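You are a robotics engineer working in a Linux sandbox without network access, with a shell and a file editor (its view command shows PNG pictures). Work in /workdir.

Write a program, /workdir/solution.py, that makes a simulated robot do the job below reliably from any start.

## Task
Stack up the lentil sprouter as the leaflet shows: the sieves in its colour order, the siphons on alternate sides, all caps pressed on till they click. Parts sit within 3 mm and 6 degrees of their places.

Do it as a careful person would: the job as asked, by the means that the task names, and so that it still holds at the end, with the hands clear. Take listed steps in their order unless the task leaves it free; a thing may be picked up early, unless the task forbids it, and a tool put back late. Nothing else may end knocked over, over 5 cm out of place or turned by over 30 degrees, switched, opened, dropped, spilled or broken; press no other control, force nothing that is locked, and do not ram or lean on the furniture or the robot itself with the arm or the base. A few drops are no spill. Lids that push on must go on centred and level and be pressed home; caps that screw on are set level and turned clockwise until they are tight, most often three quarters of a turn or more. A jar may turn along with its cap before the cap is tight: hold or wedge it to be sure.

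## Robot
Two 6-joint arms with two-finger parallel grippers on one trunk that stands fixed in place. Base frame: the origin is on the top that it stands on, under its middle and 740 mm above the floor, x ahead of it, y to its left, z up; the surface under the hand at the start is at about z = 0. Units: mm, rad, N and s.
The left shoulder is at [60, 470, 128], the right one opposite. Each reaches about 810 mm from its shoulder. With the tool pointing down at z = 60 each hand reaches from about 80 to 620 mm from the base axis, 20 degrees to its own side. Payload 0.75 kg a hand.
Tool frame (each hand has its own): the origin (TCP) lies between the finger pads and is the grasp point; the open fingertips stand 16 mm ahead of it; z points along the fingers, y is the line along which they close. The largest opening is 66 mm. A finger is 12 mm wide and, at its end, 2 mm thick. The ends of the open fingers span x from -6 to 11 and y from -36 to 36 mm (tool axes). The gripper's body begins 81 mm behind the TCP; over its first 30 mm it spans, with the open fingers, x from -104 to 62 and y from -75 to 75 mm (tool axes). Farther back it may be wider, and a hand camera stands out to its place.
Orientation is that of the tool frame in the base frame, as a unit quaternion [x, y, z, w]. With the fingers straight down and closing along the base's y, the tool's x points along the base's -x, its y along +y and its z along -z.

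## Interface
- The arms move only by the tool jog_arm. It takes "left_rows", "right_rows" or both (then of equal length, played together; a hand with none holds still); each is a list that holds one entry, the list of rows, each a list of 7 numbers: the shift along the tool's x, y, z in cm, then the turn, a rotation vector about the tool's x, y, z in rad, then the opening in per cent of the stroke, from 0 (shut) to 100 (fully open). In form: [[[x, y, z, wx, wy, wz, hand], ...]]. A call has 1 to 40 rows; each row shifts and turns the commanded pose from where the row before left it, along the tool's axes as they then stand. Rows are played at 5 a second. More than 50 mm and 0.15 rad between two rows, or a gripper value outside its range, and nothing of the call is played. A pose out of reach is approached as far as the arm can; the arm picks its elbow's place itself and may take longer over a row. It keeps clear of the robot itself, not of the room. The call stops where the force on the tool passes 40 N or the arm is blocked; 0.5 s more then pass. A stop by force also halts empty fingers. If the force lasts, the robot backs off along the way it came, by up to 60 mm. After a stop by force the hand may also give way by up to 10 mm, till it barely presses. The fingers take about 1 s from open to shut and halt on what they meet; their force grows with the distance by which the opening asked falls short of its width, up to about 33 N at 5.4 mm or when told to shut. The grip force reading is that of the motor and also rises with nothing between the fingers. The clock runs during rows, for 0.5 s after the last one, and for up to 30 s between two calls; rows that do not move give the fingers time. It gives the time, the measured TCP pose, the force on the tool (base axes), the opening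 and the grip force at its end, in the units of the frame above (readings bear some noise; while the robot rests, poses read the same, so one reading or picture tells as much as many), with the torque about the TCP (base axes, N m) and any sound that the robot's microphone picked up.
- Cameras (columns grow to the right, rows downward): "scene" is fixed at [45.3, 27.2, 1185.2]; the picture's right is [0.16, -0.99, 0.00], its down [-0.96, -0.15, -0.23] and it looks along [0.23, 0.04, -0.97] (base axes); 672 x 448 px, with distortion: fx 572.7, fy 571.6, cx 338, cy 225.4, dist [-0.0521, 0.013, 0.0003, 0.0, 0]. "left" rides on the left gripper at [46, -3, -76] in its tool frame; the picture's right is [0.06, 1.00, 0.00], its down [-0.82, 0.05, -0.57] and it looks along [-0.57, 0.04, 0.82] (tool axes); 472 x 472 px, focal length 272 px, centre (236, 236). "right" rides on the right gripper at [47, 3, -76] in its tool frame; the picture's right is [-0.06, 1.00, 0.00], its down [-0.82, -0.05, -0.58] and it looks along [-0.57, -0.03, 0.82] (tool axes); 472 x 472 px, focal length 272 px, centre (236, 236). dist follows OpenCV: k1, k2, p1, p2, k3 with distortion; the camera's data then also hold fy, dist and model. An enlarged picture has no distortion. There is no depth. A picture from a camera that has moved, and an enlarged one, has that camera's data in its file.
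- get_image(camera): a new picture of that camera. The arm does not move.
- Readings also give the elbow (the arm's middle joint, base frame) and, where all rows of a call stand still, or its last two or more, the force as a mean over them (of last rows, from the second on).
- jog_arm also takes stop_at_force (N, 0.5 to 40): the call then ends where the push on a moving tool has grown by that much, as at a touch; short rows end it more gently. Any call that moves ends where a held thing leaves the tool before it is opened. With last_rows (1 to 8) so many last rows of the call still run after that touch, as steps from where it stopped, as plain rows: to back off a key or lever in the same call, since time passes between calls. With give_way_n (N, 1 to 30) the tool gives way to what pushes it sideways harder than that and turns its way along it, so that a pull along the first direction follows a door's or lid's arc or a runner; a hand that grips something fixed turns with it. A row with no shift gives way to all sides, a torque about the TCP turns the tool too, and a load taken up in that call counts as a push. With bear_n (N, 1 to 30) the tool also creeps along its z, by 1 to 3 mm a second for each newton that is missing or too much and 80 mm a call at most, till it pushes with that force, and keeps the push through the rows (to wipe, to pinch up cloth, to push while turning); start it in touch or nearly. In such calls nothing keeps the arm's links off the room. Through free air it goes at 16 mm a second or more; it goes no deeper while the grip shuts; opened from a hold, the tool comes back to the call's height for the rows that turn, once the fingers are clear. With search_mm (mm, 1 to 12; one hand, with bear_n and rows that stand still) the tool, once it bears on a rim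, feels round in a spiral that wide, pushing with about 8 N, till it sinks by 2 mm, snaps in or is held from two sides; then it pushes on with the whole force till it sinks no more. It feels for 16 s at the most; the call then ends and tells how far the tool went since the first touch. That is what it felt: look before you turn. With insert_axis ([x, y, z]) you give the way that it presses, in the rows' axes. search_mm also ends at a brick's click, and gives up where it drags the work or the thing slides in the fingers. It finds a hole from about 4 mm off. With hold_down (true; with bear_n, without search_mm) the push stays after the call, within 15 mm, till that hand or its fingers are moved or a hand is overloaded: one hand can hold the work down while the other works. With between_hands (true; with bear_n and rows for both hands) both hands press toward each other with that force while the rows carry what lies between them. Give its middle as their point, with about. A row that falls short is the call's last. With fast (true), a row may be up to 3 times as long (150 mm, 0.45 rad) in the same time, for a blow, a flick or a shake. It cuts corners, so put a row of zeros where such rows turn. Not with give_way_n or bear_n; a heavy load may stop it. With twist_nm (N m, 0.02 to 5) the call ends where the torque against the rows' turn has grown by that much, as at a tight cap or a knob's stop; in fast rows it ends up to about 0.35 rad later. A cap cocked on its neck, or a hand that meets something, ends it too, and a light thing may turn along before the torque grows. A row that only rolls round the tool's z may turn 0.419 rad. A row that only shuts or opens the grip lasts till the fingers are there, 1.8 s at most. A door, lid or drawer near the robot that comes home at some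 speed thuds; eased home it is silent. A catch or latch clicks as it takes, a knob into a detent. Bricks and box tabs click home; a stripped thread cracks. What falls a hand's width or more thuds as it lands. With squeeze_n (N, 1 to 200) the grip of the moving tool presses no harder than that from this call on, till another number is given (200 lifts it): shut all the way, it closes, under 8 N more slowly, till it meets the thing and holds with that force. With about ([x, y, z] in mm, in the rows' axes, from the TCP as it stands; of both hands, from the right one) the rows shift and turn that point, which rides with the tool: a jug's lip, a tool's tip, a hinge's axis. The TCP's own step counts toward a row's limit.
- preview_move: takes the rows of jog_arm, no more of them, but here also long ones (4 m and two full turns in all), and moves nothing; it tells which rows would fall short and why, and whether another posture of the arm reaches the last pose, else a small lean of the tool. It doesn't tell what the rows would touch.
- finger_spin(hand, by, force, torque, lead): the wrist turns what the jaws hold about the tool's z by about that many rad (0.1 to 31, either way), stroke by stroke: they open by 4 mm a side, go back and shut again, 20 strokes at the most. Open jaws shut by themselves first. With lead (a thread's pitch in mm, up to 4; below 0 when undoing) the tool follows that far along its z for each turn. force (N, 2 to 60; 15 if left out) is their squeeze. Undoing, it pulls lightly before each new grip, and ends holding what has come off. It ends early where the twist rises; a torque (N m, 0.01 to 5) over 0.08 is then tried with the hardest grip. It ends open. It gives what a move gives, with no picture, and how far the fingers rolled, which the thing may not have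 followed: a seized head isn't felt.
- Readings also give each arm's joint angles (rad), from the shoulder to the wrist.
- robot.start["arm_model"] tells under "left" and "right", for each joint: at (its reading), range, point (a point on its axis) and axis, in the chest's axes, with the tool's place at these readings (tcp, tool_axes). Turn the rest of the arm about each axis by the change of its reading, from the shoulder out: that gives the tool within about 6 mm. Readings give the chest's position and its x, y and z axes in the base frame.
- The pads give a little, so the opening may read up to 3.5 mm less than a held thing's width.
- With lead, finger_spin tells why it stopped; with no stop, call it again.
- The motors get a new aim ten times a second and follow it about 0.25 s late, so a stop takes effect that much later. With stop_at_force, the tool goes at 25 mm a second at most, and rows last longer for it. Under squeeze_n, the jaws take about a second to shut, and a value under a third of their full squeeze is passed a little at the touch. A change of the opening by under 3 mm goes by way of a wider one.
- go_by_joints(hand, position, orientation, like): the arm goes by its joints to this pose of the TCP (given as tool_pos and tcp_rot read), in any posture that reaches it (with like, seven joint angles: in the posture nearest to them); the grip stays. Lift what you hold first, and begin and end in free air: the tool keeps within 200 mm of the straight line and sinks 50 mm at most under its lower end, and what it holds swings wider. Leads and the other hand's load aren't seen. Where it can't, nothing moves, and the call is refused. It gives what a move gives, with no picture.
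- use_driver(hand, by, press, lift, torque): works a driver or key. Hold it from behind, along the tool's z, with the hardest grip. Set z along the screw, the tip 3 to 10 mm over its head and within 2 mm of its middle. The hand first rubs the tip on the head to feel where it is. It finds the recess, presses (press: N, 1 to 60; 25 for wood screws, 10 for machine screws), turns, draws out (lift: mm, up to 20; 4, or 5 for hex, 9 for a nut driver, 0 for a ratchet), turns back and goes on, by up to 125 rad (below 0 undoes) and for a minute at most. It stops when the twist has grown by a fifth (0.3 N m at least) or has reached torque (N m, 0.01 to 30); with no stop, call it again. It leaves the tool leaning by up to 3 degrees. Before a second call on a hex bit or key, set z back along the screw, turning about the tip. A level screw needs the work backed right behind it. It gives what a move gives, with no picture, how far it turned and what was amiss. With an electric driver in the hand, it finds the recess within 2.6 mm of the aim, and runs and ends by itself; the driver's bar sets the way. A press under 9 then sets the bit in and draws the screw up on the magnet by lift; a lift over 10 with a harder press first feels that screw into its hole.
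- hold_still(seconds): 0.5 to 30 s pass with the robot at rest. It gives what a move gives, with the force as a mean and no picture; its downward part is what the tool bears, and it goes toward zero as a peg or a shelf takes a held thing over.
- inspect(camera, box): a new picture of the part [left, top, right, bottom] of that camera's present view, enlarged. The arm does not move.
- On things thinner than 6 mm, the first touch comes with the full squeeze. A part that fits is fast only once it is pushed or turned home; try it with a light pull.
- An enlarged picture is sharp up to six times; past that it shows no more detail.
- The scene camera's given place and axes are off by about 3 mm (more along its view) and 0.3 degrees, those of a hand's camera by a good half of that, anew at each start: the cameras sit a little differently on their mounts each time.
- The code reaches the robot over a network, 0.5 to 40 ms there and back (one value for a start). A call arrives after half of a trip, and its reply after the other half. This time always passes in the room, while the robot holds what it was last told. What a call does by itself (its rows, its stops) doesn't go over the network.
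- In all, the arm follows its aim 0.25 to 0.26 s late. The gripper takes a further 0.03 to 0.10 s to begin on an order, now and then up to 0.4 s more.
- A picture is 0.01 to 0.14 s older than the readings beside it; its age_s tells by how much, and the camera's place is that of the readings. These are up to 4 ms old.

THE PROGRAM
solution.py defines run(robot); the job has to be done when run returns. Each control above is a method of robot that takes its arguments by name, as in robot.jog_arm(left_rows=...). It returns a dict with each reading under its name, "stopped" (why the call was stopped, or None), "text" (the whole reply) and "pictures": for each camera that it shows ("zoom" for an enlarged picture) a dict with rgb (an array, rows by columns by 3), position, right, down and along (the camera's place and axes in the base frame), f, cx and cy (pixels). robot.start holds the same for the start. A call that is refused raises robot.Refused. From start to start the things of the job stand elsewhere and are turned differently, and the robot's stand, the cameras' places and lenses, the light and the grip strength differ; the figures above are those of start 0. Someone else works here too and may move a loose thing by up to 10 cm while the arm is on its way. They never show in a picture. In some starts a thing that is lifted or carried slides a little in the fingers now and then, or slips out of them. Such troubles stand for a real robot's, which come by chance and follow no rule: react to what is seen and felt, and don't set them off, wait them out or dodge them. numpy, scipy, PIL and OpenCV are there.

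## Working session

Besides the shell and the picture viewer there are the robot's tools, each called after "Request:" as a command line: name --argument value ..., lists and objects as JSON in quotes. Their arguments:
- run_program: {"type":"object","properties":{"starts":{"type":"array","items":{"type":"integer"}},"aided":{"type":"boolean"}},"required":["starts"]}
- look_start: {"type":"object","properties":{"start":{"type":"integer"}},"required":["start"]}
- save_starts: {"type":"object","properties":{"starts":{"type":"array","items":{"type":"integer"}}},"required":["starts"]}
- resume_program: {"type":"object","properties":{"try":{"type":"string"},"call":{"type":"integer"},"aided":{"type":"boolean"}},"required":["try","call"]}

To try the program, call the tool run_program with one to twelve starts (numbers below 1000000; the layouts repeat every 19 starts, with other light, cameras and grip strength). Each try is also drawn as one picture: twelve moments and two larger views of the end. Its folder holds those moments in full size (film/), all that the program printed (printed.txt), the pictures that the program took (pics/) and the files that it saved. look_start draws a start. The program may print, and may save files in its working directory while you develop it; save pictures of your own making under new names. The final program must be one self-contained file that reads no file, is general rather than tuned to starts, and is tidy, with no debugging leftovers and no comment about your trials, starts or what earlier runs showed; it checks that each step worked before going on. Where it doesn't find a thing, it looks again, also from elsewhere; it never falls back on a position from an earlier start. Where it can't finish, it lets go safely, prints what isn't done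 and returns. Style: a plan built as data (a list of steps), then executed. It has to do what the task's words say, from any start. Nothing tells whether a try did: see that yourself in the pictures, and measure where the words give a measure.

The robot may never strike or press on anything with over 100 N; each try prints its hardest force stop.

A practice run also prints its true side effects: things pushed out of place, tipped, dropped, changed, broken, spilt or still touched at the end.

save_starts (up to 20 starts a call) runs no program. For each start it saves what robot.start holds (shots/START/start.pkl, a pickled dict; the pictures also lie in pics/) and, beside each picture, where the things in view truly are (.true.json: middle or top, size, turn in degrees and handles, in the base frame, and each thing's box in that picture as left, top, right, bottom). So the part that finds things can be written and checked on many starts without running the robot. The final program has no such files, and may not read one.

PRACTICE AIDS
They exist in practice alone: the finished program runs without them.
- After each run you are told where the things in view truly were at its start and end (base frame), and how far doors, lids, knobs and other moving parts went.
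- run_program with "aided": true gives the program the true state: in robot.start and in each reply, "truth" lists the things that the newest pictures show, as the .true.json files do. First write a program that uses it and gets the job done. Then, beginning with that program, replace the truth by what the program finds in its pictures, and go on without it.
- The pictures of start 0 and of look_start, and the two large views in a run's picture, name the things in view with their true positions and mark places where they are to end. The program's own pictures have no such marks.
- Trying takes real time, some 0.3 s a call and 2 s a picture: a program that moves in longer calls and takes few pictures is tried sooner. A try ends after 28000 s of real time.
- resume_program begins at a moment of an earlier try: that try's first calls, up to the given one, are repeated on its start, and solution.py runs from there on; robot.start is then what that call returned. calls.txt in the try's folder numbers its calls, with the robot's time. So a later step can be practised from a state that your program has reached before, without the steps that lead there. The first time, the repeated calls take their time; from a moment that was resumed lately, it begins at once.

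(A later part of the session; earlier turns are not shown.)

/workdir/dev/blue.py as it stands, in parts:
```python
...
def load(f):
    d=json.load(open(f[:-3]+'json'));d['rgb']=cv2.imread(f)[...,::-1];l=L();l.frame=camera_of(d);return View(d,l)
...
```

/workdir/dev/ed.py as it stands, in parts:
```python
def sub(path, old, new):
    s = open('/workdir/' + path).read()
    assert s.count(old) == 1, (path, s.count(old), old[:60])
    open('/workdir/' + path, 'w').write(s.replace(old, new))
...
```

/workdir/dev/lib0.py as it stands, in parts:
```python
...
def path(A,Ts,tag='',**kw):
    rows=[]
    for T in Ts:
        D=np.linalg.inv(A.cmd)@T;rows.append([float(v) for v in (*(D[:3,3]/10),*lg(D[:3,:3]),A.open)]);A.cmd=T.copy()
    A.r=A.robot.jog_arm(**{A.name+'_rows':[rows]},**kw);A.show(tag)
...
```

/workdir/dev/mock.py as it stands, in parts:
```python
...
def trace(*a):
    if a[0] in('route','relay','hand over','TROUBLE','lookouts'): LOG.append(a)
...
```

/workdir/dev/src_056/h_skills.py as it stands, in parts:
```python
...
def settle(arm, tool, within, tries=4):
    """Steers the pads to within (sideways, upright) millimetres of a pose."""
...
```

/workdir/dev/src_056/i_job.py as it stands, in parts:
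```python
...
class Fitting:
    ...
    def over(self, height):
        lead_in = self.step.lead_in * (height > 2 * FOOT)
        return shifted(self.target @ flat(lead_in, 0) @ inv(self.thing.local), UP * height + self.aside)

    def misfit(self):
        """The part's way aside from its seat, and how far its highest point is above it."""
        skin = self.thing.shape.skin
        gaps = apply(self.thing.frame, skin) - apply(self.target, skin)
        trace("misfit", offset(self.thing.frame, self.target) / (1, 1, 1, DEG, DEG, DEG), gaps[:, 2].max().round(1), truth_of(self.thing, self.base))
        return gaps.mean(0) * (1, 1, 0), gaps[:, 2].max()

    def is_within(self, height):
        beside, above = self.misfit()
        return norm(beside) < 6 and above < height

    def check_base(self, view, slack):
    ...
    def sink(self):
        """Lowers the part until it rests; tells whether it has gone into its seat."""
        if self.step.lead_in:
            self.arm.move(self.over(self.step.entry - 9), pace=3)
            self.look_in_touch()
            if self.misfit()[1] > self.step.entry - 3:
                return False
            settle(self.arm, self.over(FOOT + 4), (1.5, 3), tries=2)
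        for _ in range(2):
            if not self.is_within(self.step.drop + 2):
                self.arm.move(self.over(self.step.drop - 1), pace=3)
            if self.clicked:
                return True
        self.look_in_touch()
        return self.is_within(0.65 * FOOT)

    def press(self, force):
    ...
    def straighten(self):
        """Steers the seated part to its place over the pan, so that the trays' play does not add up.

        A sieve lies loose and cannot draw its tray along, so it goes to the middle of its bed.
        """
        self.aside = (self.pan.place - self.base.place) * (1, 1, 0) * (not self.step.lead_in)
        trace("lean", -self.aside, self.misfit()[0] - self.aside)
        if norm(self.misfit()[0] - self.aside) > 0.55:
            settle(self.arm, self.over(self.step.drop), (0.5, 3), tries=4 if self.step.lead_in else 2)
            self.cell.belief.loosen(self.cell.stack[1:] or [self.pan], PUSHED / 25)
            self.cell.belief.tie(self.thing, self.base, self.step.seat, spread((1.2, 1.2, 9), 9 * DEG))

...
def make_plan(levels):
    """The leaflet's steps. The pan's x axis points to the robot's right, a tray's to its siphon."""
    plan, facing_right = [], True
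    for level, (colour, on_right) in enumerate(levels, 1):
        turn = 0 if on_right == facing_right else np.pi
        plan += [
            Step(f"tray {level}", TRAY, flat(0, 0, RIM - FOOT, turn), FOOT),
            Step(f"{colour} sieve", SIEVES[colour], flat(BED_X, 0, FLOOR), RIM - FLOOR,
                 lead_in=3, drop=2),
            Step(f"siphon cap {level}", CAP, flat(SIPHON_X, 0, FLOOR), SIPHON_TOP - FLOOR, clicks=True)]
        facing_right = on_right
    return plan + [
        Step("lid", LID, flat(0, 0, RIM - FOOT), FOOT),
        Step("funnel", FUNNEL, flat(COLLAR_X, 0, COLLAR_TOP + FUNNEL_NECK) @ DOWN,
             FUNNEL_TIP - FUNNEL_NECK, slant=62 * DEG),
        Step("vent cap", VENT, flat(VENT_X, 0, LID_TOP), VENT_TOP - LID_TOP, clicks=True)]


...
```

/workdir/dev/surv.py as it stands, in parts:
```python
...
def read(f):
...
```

```bash
cd /workdir && cat > solution.py <<'E'
def run(robot):
    seen={}
    print({k:v for k,v in robot.start.items() if k.startswith('left_')})
    for r in (robot.start, robot.get_image(camera='left'), robot.get_image(camera='right'), robot.get_image(camera='scene')):
        for t in r.get('truth') or []:
            c=t['centre']
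            if abs(c[0]-393)<30 and abs(c[1]-30)<90: seen[t['name'],round(c[2])]=(c,t['yaw'])
    for k in sorted(seen,key=lambda k:k[1]): print(k,seen[k])
E
cat src/d_arm.py
```

```text
# ---------------------------------------------------------------- the arms

AXES = np.array([(0, 0, 1), (0, 1, 0), (0, 1, 0), (0, 0, 1), (0, 1, 0), (0, 0, 1)], float)
LINKS = np.array([(0, 0, 0), (59.55, 0, 300), (0, 0, 200), (0, 0, 100), (0, 0, 104.8), (0, 0, 95)])
LOWEST = np.array([-2.9, -1.2, 0.36, -2.9, 0.25, -2.9])
HIGHEST = np.array([2.9, 1.17, 2.75, 2.9, 2.12, 2.9])
DOWN = np.diag([-1.0, 1.0, -1.0, 1.0])
STROKE = 66.0
TABLE = ((20, 720), (-600, 720))

# What is unknown of an arm: its joints' zeros, their bending under load, where its base
# stands, and a remainder at the tool that changes from place to place.
ZEROS, BENDING, BASE, SLACK = slice(0, 6), slice(6, 12), slice(12, 15), slice(15, 21)
SLACK_DOUBT = spread(0.8, 0.25 * DEG)
ARM_DOUBT = block_diag(spread(np.array([1.5, 1, 1]) * DEG, np.array([3.5, 2.5, 2.5]) * DEG),
                       spread(0.05 * DEG, 0.4 * DEG), np.diag([6, 6, 4]) ** 2, SLACK_DOUBT)
LENS_DOUBT = spread((1.5, 1.5, 3), 0.25 * DEG)


def chain(joints):
    """The tool's pose and the joints' places and axes, all from the shoulder."""
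    turn, place, places, axes = np.eye(3), np.zeros(3), [], []
    for axis, link, angle in zip(AXES, LINKS, joints):
        places.append(place)
        axes.append(turn @ axis)
        turn = turn @ rot(axis * angle)
        place = place + turn @ link
    return pose(place, turn), np.array(places), np.array(axes)


def unchain(tool):
    """Joint angles for a tool pose; beyond reach the elbow comes out straight."""
    x, y, z = tool[:3, 3] - LINKS[4:, 2].sum() * tool[:3, 2]
    upper, fore, kink = norm(LINKS[1]), LINKS[2:4, 2].sum(), np.arctan2(*LINKS[1, ::2])
    cosine = (x * x + y * y + z * z - upper ** 2 - fore ** 2) / (2 * upper * fore)
    elbow = np.arccos(np.clip(cosine, -1, 1))
    waist = np.arctan2(y, x)
    raised = np.arctan2(np.hypot(x, y), z) - np.arctan2(np.sin(elbow), upper / fore + np.cos(elbow))
    wrist = (rot(UP * waist) @ rot(AXES[1] * (raised + elbow))).T @ tool[:3, :3]
    return np.array([waist, raised - kink, elbow + kink, np.arctan2(wrist[1, 2], wrist[0, 2]),
                     tilt_of(wrist), np.arctan2(wrist[2, 1], -wrist[2, 0])])


def loads(joints):
    """The hand's weight as a torque on each joint, in hand weights times 100 mm."""
    _, places, axes = chain(joints)
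    arms = places[5] - places
    return (axes[:, 1] * arms[:, 0] - axes[:, 0] * arms[:, 1]) / 100


def sag_and_friction(joints):
    """How far each joint hangs from its aim, and how far to either side of that it sticks."""
    load = loads(joints)
    return (load * (0, 4.9, 2, 8, 3, 0) / 1000,
            ((2, 4.5, 3, 2, 3, 2.5) + abs(load) * (0, 3.2, 1, 2, 1, 0)) / 1000)


@cache
def hand_balls(gap):
    """Balls (centre and radius, in the tool's frame) that fill the fingers and the hand."""
    balls = [(x, side * (gap / 2 + y), 15 - back, radius)
             for side in (1, -1) for back in (0, 5, 11, 19, 29, 42)
             for radius in [0.9 + 0.17 * back]
             for x, y in ((-1.9 - 0.36 * back + radius, radius),
                          (8 + 0.19 * back - radius, 1.6 + 0.48 * back - radius))]
    balls += [(x, side * (gap / 2 + y), z, 19) for side in (1, -1)
              for x, y, z in ((-15, 15, -52), (5, 22, -52), (-12, 26, -80), (8, 26, -80))]
    balls += [(0, y, -115, 34) for y in (-40, 0, 40)]
    balls += [(40, 0, -98, 22), (-50, 0, -125, 25), (-80, 0, -112, 33), (0, 0, -160, 40)]
    return np.array(balls)


FINGER = np.array([(8.6, -0.4, 16.4), (8.6, 2.4, 16.4), (-2.8, -0.4, 16.4), (-30, -0.4, -55),
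                   (19, 22, -40), (29, 50, -55), (-45, 50, -55)])


class Arm:
    """One arm: its readings, the pose that it is told, and the errors of its model."""

    def __init__(self, cell, name, side):
        self.cell, self.name, self.side = cell, name, side
        self.shoulder = np.array([60.0, 470.0 * side, 128.0])
        self.errors = np.zeros(len(ARM_DOUBT))
        self.slot = cell.belief.enrol(self, ARM_DOUBT)
        self.opening = self.gap = STROKE
        self.load = self.grasp = None
        self.taken_at = None    # the tool's pose when it took its load, unless from the other hand
        self.balked = []        # postures that came to nothing in the present step
        start = cell.robot.start
        self.joints = self.told(self.tool_in(start))
        self.lose_step()
        self.mount = inv(self.tool_in(start)) @ camera_of(start["pictures"][name])
        self.lens = Body(cell.belief, self.mount, twice(self.mount) @ LENS_DOUBT @ twice(self.mount).T, self)

    @property
    def other(self):
        return next(arm for arm in self.cell.arms if arm is not self)

    def tool_in(self, reply):
        return pose(reply[self.name + "_tool_pos"],
                    Rotation.from_quat(reply[self.name + "_tcp_rot"]).as_matrix())

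    def told(self, tool):
        """The joint angles that the robot itself links with a tool pose."""
        return unchain(shifted(tool, -self.shoulder))

    def nominal(self, joints):
        return shifted(chain(joints)[0], self.shoulder)

    def tool_at(self, joints):
        """Where the tool truly is at these readings."""
        bent = joints + self.errors[ZEROS] + self.errors[BENDING] * loads(joints)
        return nudged(shifted(self.nominal(bent), self.errors[BASE]), self.errors[SLACK])

    def joints_for(self, tool):
        """The readings at which the tool truly has this pose."""
        bent = self.told(shifted(nudged(tool, -self.errors[SLACK]), -self.errors[BASE]))
        joints = bent - self.errors[ZEROS]
        return joints - self.errors[BENDING] * loads(joints)

    @property
    def frame(self):
        return self.tool_at(self.joints)

    def rates(self):
        tool, places, axes = chain(self.joints + self.errors[ZEROS])
        by_joint = np.vstack([np.cross(axes, tool[:3, 3] - places).T, axes.T])
        rates = np.zeros((6, len(self.cell.belief.doubt)))
        rates[:, self.slot] = np.c_[by_joint, by_joint * loads(self.joints), np.eye(6, 3), np.eye(6)]
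        return rates

    def correct(self, step):
        self.errors += step

    def note(self, tool):
        """Takes in a reading of the tool's pose."""
        joints = self.told(tool)
        way = norm((joints - self.joints) * (400, 400, 300, 200, 200, 100))
        kept = np.exp(-way / 2000 - (way / 200) ** 2)
        self.errors[SLACK] *= kept
        self.cell.belief.fade(self.slot[SLACK], kept, SLACK_DOUBT)
        self.joints = joints

    def balls(self, joints, gap):
        """Balls that fill the hand and, after them, the arm."""
        places, hand = chain(joints + self.errors[ZEROS])[1], hand_balls(round(gap))
        upper_arm = rot(UP * joints[0]) @ rot(AXES[1] * joints[1]) @ UP * LINKS[1, 2]
        limbs = self.shoulder + self.errors[BASE] + np.vstack([
            np.linspace(places[4], places[2], 7), np.linspace(upper_arm, 0, 5, endpoint=False)])
        return np.c_[np.vstack([apply(self.tool_at(joints), hand[:, :3]), limbs]),
                     np.r_[hand[:, 3], np.full(len(limbs), 42)]]

    def off_own_foot(self, joints, gap):
        """How far the hand is outside the zone round the arm's foot that the robot will not enter."""
        hand = hand_balls(round(gap))
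        return (norm(apply(chain(joints)[0], hand[:, :3]) + UP * 71, axis=1) - 0.75 * hand[:, 3]).min() - 114

    def way_up(self, place):
        """The direction in which the hand leaves a place: up and, near the arm's foot, outward."""
        outward = (place - self.shoulder) * (1, 1, 0)
        return UP + unit(outward) * np.clip((175 - norm(outward)) / 70, 0, 0.7)

    def line(self, *tools):
        """Joint angles along straight lines through these tool poses."""
        path = [self.joints_for(tools[0])]
        for start, end in zip(tools, tools[1:]):
            step = offset(end, start)
            count = int(norm(step * (1, 1, 1, 200, 200, 200)) / 15) + 1
            path += [self.joints_for(nudged(start, step * k / count)) for k in range(1, count + 1)]
        return path

    def aims_along(self, path, pace):
        """One aim a row that takes the joints along path in spite of sag and friction."""
        path = np.array([self.joints, *path])
        path = np.vstack([np.linspace(a, b, 5) for a, b in zip(path, path[1:])])
        tools = [chain(joints)[0] for joints in path]
        steps = np.array([offset(b, a) for a, b in zip(tools, tools[1:])])
        lengths = np.max([norm(steps[:, :3], axis=1), 300 * norm(steps[:, 3:], axis=1),
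                          280 * abs(np.diff(path, axis=0)).max(1)], axis=0)
        marks = np.r_[0, np.cumsum(lengths + 1e-9)]
        speeds = [0.35, 0.7, *np.ones(max(0, int(np.ceil(marks[-1] / pace - 2.2)))), 0.7, 0.35, 0.1]
        lead = self.told(self.aim) - self.joints + sag_and_friction(self.joints)[0]
        aims, last = [self.told(self.aim)], self.joints
        for mark in np.cumsum(speeds) / sum(speeds) * marks[-1]:
            joints = np.array([np.interp(mark, marks, angles) for angles in path.T])
            sag, friction = sag_and_friction(joints)
            stuck = np.clip(lead, -friction - 0.004, friction + 0.004) * np.exp(-30 * abs(joints - last))
            lead = np.clip(lead + 4 * (joints - last),
                           np.minimum(-friction, stuck), np.maximum(friction, stuck))
            step = offset(chain(joints - sag + lead)[0], chain(aims[-1])[0])
            count = 1 + int(max(norm(step[:3]) / 48, norm(step[3:]) / 0.145))
            aims += list(np.linspace(aims[-1], joints - sag + lead, count + 1)[1:])
            last = joints
        return aims[1:]

    def play(self, aims, **options):
        """Sends joint aims as rows, rounded as the robot rounds them."""
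        for first in range(0, len(aims), 40):
            rows = []
            for joints in aims[first:first + 40]:
                step = inv(self.aim) @ self.nominal(joints)
                shift, turn = np.round(step[:3, 3] / 10, 2), np.round(rotvec(step), 4)
                self.aim = self.aim @ pose(10 * shift, rot(turn))
                rows.append([float(v) for v in (*shift, *turn, 100 * self.opening / STROKE)])
            reply = self.cell.call("jog_arm", **{self.name + "_rows": [rows]}, **options)
            if options or reply["stopped"] or any("out of reach" in key for key in reply):
                for arm in self.cell.arms:
                    arm.lose_step()
            if not options and (reply["stopped"] or abs(self.joints - joints).max() > 0.15):
                self.balked.append(joints)
                raise Trouble(f"the {self.name} arm stopped short")
        return reply

    def follow(self, path, pace=36.0):
        return self.play(self.aims_along(path, pace))

    def move(self, *tools, pace=12.0):
        return self.follow(self.line(self.frame, *tools)[1:], pace)

    def grip(self, opening):
        rows = int(abs(opening - self.gap) / 12) + 3
        self.opening = opening
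        return self.play([self.told(self.aim)] * rows)

    def lose_step(self):
        """After a stop the robot picks the commanded pose itself; this is a guess at it."""
        self.aim = self.nominal(self.joints - sag_and_friction(self.joints)[0])
        self.in_step = False

    def get_in_step(self):
        """Makes the robot's commanded pose known again; needs free air round the hand."""
        if self.in_step:
            return
        self.lose_step()
        self.cell.call("go_by_joints", hand=self.name, position=self.aim[:3, 3].tolist(),
                       orientation=Rotation.from_matrix(self.aim[:3, :3]).as_quat().tolist())
        self.in_step = True

    def posture(self, bearing, radius, height, lean=0.0, roll=0.0):
        """Joint angles by degrees toward the other arm, reach, height, outward lean and roll."""
        turn = rot(AXES[1] * -lean * DEG) @ DOWN[:3, :3] @ rot(UP * roll * self.side * DEG)
        return unchain(flat(0, 0, 0, -self.side * bearing * DEG)
                       @ pose((radius, 0, height - self.shoulder[2]), turn))
```

Request:
resume_program --try "056_start170" --call 159 --aided true

```text
start 170: the program ran to its end; ended at 338 s after 3 calls; force stops 0; side effects: sprout bed is still touched; picture: runs/061_start170/film.png
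truly, at the start (base frame, mm): drip pan middle [393.0, -1.0, 20.0], turned -90.0 degrees; sprouting tray middle [133.0, -72.0, 20.0], turned 145.0 degrees; green seed sieve middle [243.0, 392.0, 9.0], turned -4.0 degrees; sprouting tray middle [255.0, -294.0, 20.0], turned 155.0 degrees; orange seed sieve middle [279.0, 98.0, 9.0], turned -140.0 degrees; sprouting tray middle [398.0, -203.0, 20.0], turned -91.0 degrees; blue seed sieve middle [442.0, 484.0, 9.0], turned -92.0 degrees; sprouting tray middle [348.0, -458.0, 20.0], turned -159.0 degrees; yellow seed sieve middle [475.0, 138.0, 9.0], turned -86.0 degrees; sprouting tray middle [512.0, -231.0, 20.0], turned -100.0 degrees; purple seed sieve middle [335.0, 263.0, 9.0], turned -83.0 degrees; sprouter lid middle [632.0, -380.0, 15.0], turned 116.0 degrees; watering funnel middle [281.0, -72.0, 21.0], turned -96.0 degrees; siphon cap middle [109.0, 284.0, 9.0], turned -83.0 degrees; siphon cap middle [143.0, 49.0, 9.0], turned -3.0 degrees; siphon cap middle [179.0, 200.0, 9.0], turned -66.0 degrees
truly, at the end (base frame, mm): drip pan middle [393.0, -1.0, 20.0], turned -90.0 degrees; sprouting tray middle [394.0, 0.0, 53.0], turned -90.0 degrees; green seed sieve middle [394.0, 17.0, 49.0], turned 90.0 degrees; sprouting tray middle [255.0, -294.0, 20.0], turned 155.0 degrees; orange seed sieve middle [396.0, -16.0, 82.0], turned -90.0 degrees; sprouting tray middle [398.0, -203.0, 20.0], turned -91.0 degrees; blue seed sieve middle [442.0, 484.0, 9.0], turned -92.0 degrees; sprouting tray middle [394.0, 0.0, 86.0], turned 90.0 degrees; yellow seed sieve middle [475.0, 138.0, 9.0], turned -86.0 degrees; sprouting tray middle [512.0, -231.0, 20.0], turned -100.0 degrees; purple seed sieve middle [335.0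, 263.0, 9.0], turned -83.0 degrees; sprouter lid middle [632.0, -380.0, 15.0], turned 116.0 degrees; watering funnel middle [281.0, -72.0, 21.0], turned -96.0 degrees; siphon cap middle [109.0, 284.0, 9.0], turned -83.0 degrees; siphon cap middle [143.0, 49.0, 9.0], turned -3.0 degrees; siphon cap middle [179.0, 200.0, 9.0], turned -66.0 degrees
{'left_tool_pos': [391.6, -23.0, 95.0], 'left_tcp_rot': [0.433, 0.89, -0.034, 0.142], 'left_force': [2.1, -6.5, 8.5], 'left_mean force': [1.69, -6.04, 8.46], 'left_ft_torque': [0.18, 0.16, 0.06], 'left_finger_gap': 30.2, 'left_grip_force': 0.1, 'left_joint angles': [1.009, 0.71, 0.0, 0.962, -0.098, 1.192, 0.127], 'left_elbow': [187.9, 262.6, 318.2]}
('drip pan', 20) ([393.0, -1.0, 20.0], -90.0)
('green seed sieve', 49) ([394.0, 17.0, 49.0], 90.0)
('sprouting tray', 53) ([394.0, 0.0, 53.0], -90.0)
('orange seed sieve', 82) ([396.0, -16.0, 82.0], -90.0)
('sprouting tray', 86) ([394.0, 0.0, 86.0], 90.0)
```

```bash
cd /workdir && cat runs/056_start170/pics/186_left.json; echo; cat runs/061_start170/pics/*left.json | head -c 1200; echo; cat dev/rec.py | head -90; grep -n "STEP green" -A42 runs/055_start341/trace.txt | cut -c1-220
```

```text
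{"position": [346.7, 24.5, 156.1], "right": [0.7342, 0.6769, 0.052], "down": [0.3906, -0.4838, 0.7832], "along": [0.5553, -0.5547, -0.6196], "f": 271.8, "cx": 236.0, "cy": 236.0, "age_s": 0.052}
{"position": [344.8, 23.0, 154.8], "right": [0.743, 0.6679, 0.0439], "down": [0.3876, -0.4828, 0.7853], "along": [0.5456, -0.5664, -0.6176], "f": 271.8, "cx": 236.0, "cy": 236.0, "age_s": 0.031}

import pickle,time,sys
np.set_printoptions(precision=2,suppress=True,linewidth=200)
class Rec:
    def __init__(s,robot):
        s._r=robot;s.start=robot.start;s.Refused=robot.Refused;s.log=[('start',{},s._strip(robot.start))]
    def _strip(s,r):
        return {**{k:v for k,v in r.items() if k!='pictures'},'pictures':{c:{k:v for k,v in p.items() if k!='rgb'} for c,p in (r.get('pictures') or {}).items()}}
    def __getattr__(s,n):
        if n.startswith('_'): raise AttributeError(n)
        def f(**kw):
            r=getattr(s._r,n)(**kw);s.log.append((n,kw,s._strip(r)));return r
        return f
    def save(s): pickle.dump(s.log,open('log.pkl','wb'));pickle.dump(JOURNAL,open('journal.pkl','wb'))
import builtins,io,os
SHAPES={s.name:s for s in [*PARTS,LEAFLET]}
REC=[None]
def trace(*a): a[0]=="" or print(f'[{len(REC[0].log)-1+REC[0].first}]' if REC[0] else '',*a,file=TR,flush=True)
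TR=open('trace.txt','w') if not os.path.exists('src') else sys.stdout
SEENFITS=[None,{}]
def show(tag):
    view,fits=SEENFITS
    trace(tag,'H' if view.lens.hand else 'S',*['%s %.2f/%.2f'%(t.shape.name[:5],f.support,f.share) for t,f in fits.items()])
    im=cv2.resize(view.rgb[...,::-1].astype(np.uint8),None,fx=2,fy=2,interpolation=cv2.INTER_CUBIC)
    for (t,f),col in zip(fits.items(),[(255,0,255),(255,255,0),(0,255,255)]*9):
        for u in view.pixels(contour(view,t.shape,t.frame)[0]): cv2.circle(im,tuple(np.round(((u+.5)*2-.5)*16).astype(int)),16,col,-1,cv2.LINE_AA,4)
    if REC[0]: cv2.imwrite('v%04d_%s_%s.jpg'%(len(REC[0].log)-1+REC[0].first,view.lens.hand.name[0] if view.lens.hand else 'S',tag),im)
class Pk(pickle.Pickler):
    def persistent_id(s,o):
        if isinstance(o,Shape): return o.name
        if isinstance(o,Rec): return 'robot'
        if isinstance(o,type) and o.__name__ in globals() and globals()[o.__name__] is o and o.__module__==Rec.__module__: return 'class '+o.__name__
class Un(pickle.Unpickler):
    def persistent_load(s,n): return REC[0] if n=='robot' else globals()[n[6:]] if n.startswith('class ') else SHAPES[n]
def checkpoint(cell,state):
    a=cell.arms[0]
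    if REC[0].log[-1][0]!='jog_arm': cell.call('hold_still',seconds=.5)
    Pk(open('ck%d.pkl'%(len(REC[0].log)-1+REC[0].first),'wb')).dump((cell,state));pass
def begin(robot):
    robot=REC[0]=Rec(robot);robot.first=0
    if RESUME:
        robot.first=RESUME[1];return Un(open('/workdir/runs/%s/ck%d.pkl'%RESUME,'rb')).load()
    return Cell(robot),None
def truth_of(thing,base):
    if not REC[0]: return ''
    for n,k,r in REC[0].log[::-1][:3]:
        T=r.get('truth') or []
        def near(b):
            c=apply(b.frame,(0,0,b.shape.skin[:,2].max()/2));L=[t for t in T if b.shape.name in t['name'].replace(' seed','') and norm(c-t['centre'])<22]
            return min(L,key=lambda t:norm(c-t['centre']),default=None),c
        (a,ca),(b,cb)=near(thing),near(base)
        if a and b: return 'err %s tilt %s'%((ca-cb)-np.subtract(a['centre'],b['centre']),a['tilt'])
    return ''

JOURNAL=[];DEPTH=[0]
def enc(a):
    if isinstance(a,Body): return ('body',a.shape.name,a.frame.copy(),a.hand and a.hand.name)
    if isinstance(a,Arm): return ('arm',a.name)
    if isinstance(a,View): return ('view',a.index)
    if isinstance(a,Cell): return ('cell',)
    if isinstance(a,Belief): return ('belief',)
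    if isinstance(a,Grasp): return ('grasp',a.tool,a.width)
    if isinstance(a,Fitting): return ('list',[enc(a.thing),enc(a.base),enc(a.step.seat),enc(a.arm)])
    if isinstance(a,list): return ('list',[enc(x) for x in a])
    if isinstance(a,dict): return ('raw',None)
    return ('raw',a)
def journalled(f,name):
    def g(*a,**k):
        if DEPTH[0]==0 and REC[0]: JOURNAL.append((name,len(REC[0].log)-1,[enc(x) for x in a]))
        DEPTH[0]+=1
        try: r=f(*a,**k)
        finally: DEPTH[0]-=1
        if isinstance(r,View): r.index=len(REC[0].log)-1;SEENFITS[:]=r,{}
        if name=='Cell.review': SEENFITS[1].update(r)
        return r
    return g
def keep_journal():
    for n in 'Cell.call Cell.view_from Cell.zoom Cell.track Cell.review Cell.measure Cell.take_stock Cell.discover Cell.discover_leaflet Cell.forget Belief.loosen Belief.tie Body.pass_to Fitting.misfit'.split():
        c,m=n.split('.');setattr(globals()[c],m,journalled(getattr(globals()[c],m),n))
    for n in('attach','show'): globals()[n]=journalled(globals()[n],n)
54:[54] STEP green sieve 123.3 62
55-[54] route green sieve [236.87 390.11  -0.  ] 1.920730525105864 ('left', (4, np.float64(-0.2792526803190927)))
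56-[57] take H green 1.00/0.92
57-[57] TROUBLE the green sieve lies otherwise than it seemed to
58-[57] route green sieve [236.96 390.24  -0.01] 1.9366643364248866 ('left', (0, np.float64(-0.2792526803190927)))
59-[59] take H green 1.00/0.95
60-[61] take H green 1.00/0.71
61-[62] settle [ 0.24 -0.31 -0.79]
62-[63] gap 10.9
63-[64] lookouts [(-60, np.float64(2.1)), (30, np.float64(0.5))]
64-[65] gauge tray 1.00/1.00 [-0.16 -0.23 32.95]
65-[65] gauge drip pan 1.00/0.79 [ 0.11 -0.31 32.95]
66-[68] base H tray 0.96/1.00
67-[70] own H green 0.99/0.49
68-[71] look H tray 0.87/0.70 green 0.90/0.86
69-[71] misfit [ 1.67 -2.99 54.05  0.28  0.36  0.42] 54.4 err [-0.28  0.56  0.43] tilt 0
70-[75] look H tray 0.86/0.58 green 0.79/0.92
71-[75] misfit [-1.7  -2.63 42.37  0.19  0.42  0.04] 42.8 err [-0.66 -0.06  0.77] tilt 0
72-[76] settle [-0.14 -0.01 -2.37]
73-[78] own H green 1.00/0.49
74-[79] touch H green 0.99/0.92
75-[79] misfit [ 0.02 -2.27 21.23 -0.08 -0.08 -0.02] 21.3 err [-0.02  0.34  1.63] tilt 0
76-[80] settle [-0.71 -0.34  0.39]
77-[80] misfit [ 0.72  0.34 10.61 -0.   -0.05  0.02] 10.6 err [-0.31 -0.06  0.  ] tilt 0
78-[81] misfit [ 0.53  1.26  1.37  0.03 -0.02  0.37] 1.4 err [-0.49  0.85 -0.23] tilt 0
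79-[82] own H green 1.00/0.49
80-[83] touch H green 0.99/0.71
81-[83] misfit [ 0.35  0.98  1.47  0.11 -0.15  0.4 ] 1.6 err [-0.69  0.56  0.87] tilt 0
82-[83] misfit [ 0.35  0.98  1.47  0.11 -0.15  0.4 ] 1.6 err [-0.69  0.56  0.87] tilt 0
83-[83] lean [-0. -0.  0.] [0.33 0.96 0.  ]
84-[83] misfit [ 0.35  0.98  1.47  0.11 -0.15  0.4 ] 1.6 err [-0.69  0.56  0.87] tilt 0
85-[84] settle [0.42 0.93 1.79]
86-[85] settle [0.85 0.62 2.03]
87-[86] settle [-0.65 -1.2   1.86]
88-[87] settle [-0.69 -0.86  0.75]
89-[90] end H green 1.00/0.79
90-[90] misfit [ 0.48  0.43  0.55 -0.36 -0.08 -0.09] 0.8 err [-0.52 -0.92  0.95] tilt 0
91-[91] STEP siphon cap 1 191.4 67
92-[91] route siphon cap [237.31 -12.23  -0.05] 2.1871170879884683 ('right', (0, np.float64(0.0)))
93-[94] take H sipho 0.95/1.00
94-[96] take H sipho 0.99/1.00
95-[97] settle [ 0.1   0.52 -0.28]
96-[98] gap 14.0
```

```bash
cd /workdir && cat > dev/rel.py <<'E'
import sys,glob,re,pickle,numpy as np
from scipy.spatial.transform import Rotation as Ro
np.set_printoptions(precision=1,suppress=True,linewidth=200)
rows=[]
for pat in sys.argv[1:]:
  for d in sorted(glob.glob(f'runs/{pat}*')):
    try: T=open(d+'/trace.txt').read();L=pickle.load(open(d+'/log.pkl','rb'))
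    except Exception: continue
    first=int(re.match(r'\[(\d+)\]',T)[1]) if 'STEP' in T.split('\n')[0] else 0
    for seg in re.split(r'\[\d+\] STEP ',T)[1:]:
        if 'sieve' not in seg.split('\n')[0] or ' end ' not in seg: continue
        c=seg.split()[0]
        ke=int(re.findall(r'\[(\d+)\] end',seg)[0])-first;k=ke-2
        h=[x[:-5] for x in L[k][1] if x.endswith('_rows')]
        if not h: continue
        h=h[0];a,b=L[k-1][2],L[k][2]
        def tr(r):
            s=[t for t in r.get('truth') or [] if t['name'].startswith(c)]
            return np.array(s[0]['centre']) if s else np.full(3,np.nan)
        R=Ro.from_quat(a[h+'_tcp_rot']).as_matrix()
        take=re.findall(r'settle \[(.*)\]\n\[\d+\] gap',seg)[-1].split()[2]
        lv=['green','orange','blue','yellow','purple'].index(c)
        print(d[5:],c[:3],h[0],'lean %3.0f'%np.degrees(np.arcsin(R[2,0])),'roll %4.1f'%np.degrees(np.arcsin(R[2,1])),'take %5s'%take,'z %2.0f'%(tr(a)[2]-49-33*lv),'dtool',np.subtract(b[h+'_tool_pos'],a[h+'_tool_pos']),'dsieve',tr(b)-tr(a),tr(L[k+1][2])-tr(b),'Fz',a[h+'_force'][2],b[h+'_force'][2],'gap',b[h+'_finger_gap'])
E
python3 dev/rel.py 055 053
```

```text
055_start128 gre l lean  -6 roll  4.9 take  0.36 z nan dtool [ 0.  -0.6  0.6] dsieve [nan nan nan] [nan nan nan] Fz -1.3 -0.8 gap 30.6Traceback (most recent call last):
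  File "/workdir/dev/rel.py", line 20, in <module>
    R=Ro.from_quat(a[h+'_tcp_rot']).as_matrix()
                   ~^^^^^^^^^^^^^^
KeyError: 'left_tcp_rot'
```

```bash
cd /workdir && python3 - <<'E'
s=open('dev/rel.py').read()
s=s.replace("a,b=L[k-1][2],L[k][2]","a,b=next(L[j][2] for j in range(k-1,0,-1) if L[j][0]=='jog_arm'),L[k][2]")
s=s.replace("'z %2.0f'%(tr(a)[2]-49-33*lv)","'z %2.0f'%(tr(L[k-1][2])[2]-49-33*lv),'est',re.findall(r'misfit \\[(.*?)\\]',seg.split(' end ')[0])[-1].split()[2]")
s=s.replace("tr(b)-tr(a),tr(L[k+1][2])-tr(b)","tr(L[k+2][2])-tr(L[k-1][2])")
open('dev/rel.py','w').write(s)
E
python3 dev/rel.py 055 053 | cut -c10-
```

```text
128 gre l lean  -6 roll  4.9 take  0.36 z nan est -0.69 dtool [ 0.  -0.6  0.6] dsieve [nan nan nan] Fz -1.3 -0.8 gap 30.6
128 ora l lean -14 roll  4.7 take  0.15 z nan est 0.3 dtool [ 4.2  3.2 -0.4] dsieve [nan nan nan] Fz 5.1 3.4 gap 30.1
128 blu l lean -15 roll  4.3 take -0.05 z nan est 1.69 dtool [-0.1  0.1  0.1] dsieve [nan nan nan] Fz -2.1 0.7 gap 30.7
128 yel l lean -24 roll  4.5 take -0.69 z nan est 0.83 dtool [ 0.5 -0.2 -1.1] dsieve [nan nan nan] Fz -0.6 2.3 gap 30.3
128 pur l lean -20 roll  3.4 take -0.13 z nan est 0.45 dtool [-0.1 -0.3  0.1] dsieve [nan nan nan] Fz -5.2 -2.0 gap 30.4
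152 gre l lean  -1 roll -2.5 take -0.79 z nan est 0.49 dtool [-0.2  0.   0.2] dsieve [nan nan nan] Fz 1.6 -2.2 gap 30.4
152 ora l lean  -8 roll -3.0 take -0.22 z nan est 1.61 dtool [ 0.2 -0.3 -2.3] dsieve [nan nan nan] Fz 4.7 5.2 gap 30.5
152 blu l lean  -0 roll -2.6 take -1.38 z nan est 3.03 dtool [-0.1 -0.1 -1. ] dsieve [nan nan nan] Fz 2.1 2.5 gap 30.6
152 yel l lean -18 roll -1.2 take  0.35 z nan est 1.05 dtool [0.2 0.  0.5] dsieve [nan nan nan] Fz 0.1 -1.8 gap 30.3
152 pur l lean  15 roll  2.9 take  0.42 z nan est 0.65 dtool [-0.2  0.  -1.5] dsieve [nan nan nan] Fz 4.0 4.1 gap 30.2
158 gre l lean   0 roll  1.9 take  1.84 z nan est 0.29 dtool [0. 0. 0.] dsieve [nan nan nan] Fz -1.5 0.8 gap 30.5
158 ora l lean  -7 roll  1.8 take  0.45 z nan est 0.31 dtool [0.1 0.2 0.1] dsieve [nan nan nan] Fz -3.9 0.8 gap 30.7
158 blu l lean   6 roll  0.2 take -1.07 z nan est 1.95 dtool [ 0.   0.3 -0.3] dsieve [nan nan nan] Fz 1.3 3.1 gap 30.8
158 yel l lean -15 roll  1.0 take  0.63 z nan est 0.24 dtool [ 0.  -0.1 -0.2] dsieve [nan nan nan] Fz 4.4 1.7 gap 30.4
158 pur l lean  14 roll -1.4 take  0.36 z nan est 0.51 dtool [-0.1  0.2 -0.2] dsieve [nan nan nan] Fz 3.4 2.1 gap 30.5
341 gre l lean  13 roll -3.1 take -0.79 z  1 est 1.47 dtool [0.2 0.  0.5] dsieve [-1.  0. -1.] Fz -1.5 -4.8 gap 31.0
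341 ora l lean -16 roll  4.6 take -0.86 z  2 est 0.66 dtool [ 1.3  0.8 -1.8] dsieve [-1. -1. -2.] Fz 3.8 0.4 gap 30.6
341 blu l lean  19 roll -4.1 take  0.06 z  1 est 0.95 dtool [-0.5 -0.2 -0.4] dsieve [ 0.  0. -1.] Fz -1.9 -1.8 gap 30.6
341 yel l lean -22 roll  4.0 take -0.39 z  1 est 2.28 dtool [-0.3 -0.8  1.3] dsieve [ 0.  0. -1.] Fz -3.6 -1.2 gap 30.8
341 pur l lean  20 roll -3.1 take -0.39 z  1 est 0.64 dtool [0.3 0.3 1. ] dsieve [ 0.  0. -1.] Fz 2.6 -2.4 gap 30.5
343 gre l lean  -1 roll -0.3 take  0.52 z  1 est 0.28 dtool [ 0.1  0.  -0.1] dsieve [ 0.  0. -1.] Fz 2.9 0.5 gap 30.4
343 ora l lean  -8 roll -0.6 take -0.51 z  1 est 0.81 dtool [0.4 0.2 0. ] dsieve [ 0.  0. -1.] Fz 5.8 1.6 gap 30.3
343 blu l lean  -8 roll -0.2 take  0.55 z  1 est 0.22 dtool [ 0.1 -0.2 -0.1] dsieve [ 0.  0. -1.] Fz -3.1 1.9 gap 30.3
343 yel l lean -17 roll -0.8 take  0.23 z  3 est 1.03 dtool [ 0.8 -0.3  1.3] dsieve [ 1.  0. -3.] Fz -3.0 -4.6 gap 30.3
343 pur l lean  16 roll  1.2 take  0.43 z  1 est 2.53 dtool [-0.8  0.9  0.2] dsieve [ 0.  0. -1.] Fz 4.3 -3.6 gap 30.3
344 gre l lean  -8 roll  0.8 take -0.51 z  1 est 0.87 dtool [-0.3  0.5 -2. ] dsieve [ 0.  0. -1.] Fz 3.7 3.0 gap 30.4
344 ora l lean -16 roll  1.2 take -0.75 z  0 est 0.48 dtool [ 0.  -0.2  0. ] dsieve [0. 0. 0.] Fz 6.0 -0.2 gap 30.7
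344 blu l lean  16 roll -1.2 take -0.09 z  1 est 1.28 dtool [-0.5  0.4  0.5] dsieve [ 0.  0. -1.] Fz -0.6 -2.9 gap 30.4
344 yel l lean -24 roll  2.0 take -0.42 z  4 est 3.56 dtool [ 0.3 -0.2  0.3] dsieve [ 0.  0. -4.] Fz -3.4 -2.5 gap 30.4
344 pur l lean  23 roll -1.5 take -0.49 z  1 est 0.46 dtool [ 0.3 -0.1  0.2] dsieve [ 0.  0. -1.] Fz 0.1 -2.2 gap 30.2
345 gre l lean  -1 roll -1.0 take  0.06 z  0 est -0.1 dtool [0.  0.  0.2] dsieve [0. 0. 0.] Fz 12.2 0.5 gap 30.7
345 ora l lean  -9 roll -0.1 take -0.01 z  2 est 0.68 dtool [0.9 0.3 0. ] dsieve [ 0.  0. -2.] Fz -0.8 1.1 gap 30.4
345 blu l lean   9 roll -0.6 take -1.85 z  1 est 1.24 dtool [-0.9 -0.6  0.4] dsieve [ 0.  0. -1.] Fz 2.4 -0.3 gap 30.6
345 yel l lean  16 roll  1.5 take  0.31 z  0 est 0.09 dtool [-0.4 -0.3 -0.1] dsieve [0. 0. 0.] Fz 8.2 1.8 gap 30.4
345 pur l lean  17 roll -0.8 take  0.24 z  4 est 0.88 dtool [-0.1  0.1  0.2] dsieve [ 0.  0. -4.] Fz 2.7 0.0 gap 30.6
346 gre l lean   1 roll  1.8 take -0.43 z  0 est -0.33 dtool [ 0.   0.  -0.2] dsieve [0. 0. 0.] Fz 4.2 0.7 gap 30.7
346 ora l lean  -8 roll  1.5 take -0.72 z  1 est 0.52 dtool [-0.1  0.1 -0.1] dsieve [ 0.  0. -1.] Fz 1.5 0.4 gap 30.3
346 blu l lean   1 roll  1.3 take -0.52 z  4 est 3.66 dtool [ 0.   0.1 -0.2] dsieve [ 0.  0. -4.] Fz 3.6 0.8 gap 30.3
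346 yel l lean -16 roll  2.4 take  1.19 z  2 est 1.79 dtool [-0.1  0.  -0.3] dsieve [ 0.  0. -2.] Fz 3.9 -1.9 gap 30.1
346 pur l lean  13 roll -1.5 take -0.54 z  3 est 2.87 dtool [-0.2  0.1  0.1] dsieve [ 0.  1. -3.] Fz 4.0 1.9 gap 30.6
149 gre l lean  -9 roll -4.8 take  0.76 z nan est 2.67 dtool [ 0.3  0.4 -1.9] dsieve [nan nan nan] Fz 1.4 -0.1 gap 30.4
149 ora l lean  20 roll  3.3 take  0.58 z nan est 3.45 dtool [ 0.1 -0.6 -1.2] dsieve [nan nan nan] Fz 1.7 3.2 gap 30.7
149 blu l lean  14 roll  5.0 take -0.43 z nan est 2.71 dtool [ 0.  -0.2  0.3] dsieve [nan nan nan] Fz -1.5 1.2 gap 30.1
```

```bash
cd /workdir && python3 - <<'E'
import sys;sys.path.insert(0,'dev')
from ed import sub
f='src/i_job.py'
sub(f,"""            if not self.is_within(self.step.drop + 2):
""","""            if not self.is_within(min(self.step.drop + 2, 0.6 * FOOT)):
""")
sub(f,"""        return self.is_within(0.65 * FOOT)
""","""        return self.is_within(max(self.step.drop + 2, 0.65 * FOOT))
""")
sub(f,"""        A sieve lies loose and cannot draw its tray along, so it goes to the middle of its bed.
""","""        A sieve lies loose and cannot draw its tray along, so it goes to the middle of its bed.
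        It is kept just off the floor, where the opening fingertips could drag it aside.
""")
sub(f,"""        if norm(self.misfit()[0] - self.aside) > 0.55:
            settle(self.arm, self.over(self.step.drop), (0.5, 3), tries""","""        beside, above = self.misfit()
        if norm(beside - self.aside) > 0.55 or above < self.step.drop - 2.2:
            settle(self.arm, self.over(self.step.drop), (0.5, 2.2), tries""")
sub(f,"lead_in=3, drop=2)","lead_in=3, drop=3.5)")
E
bash dev/mk.sh dev/main.py
```

```text
(no output)
```

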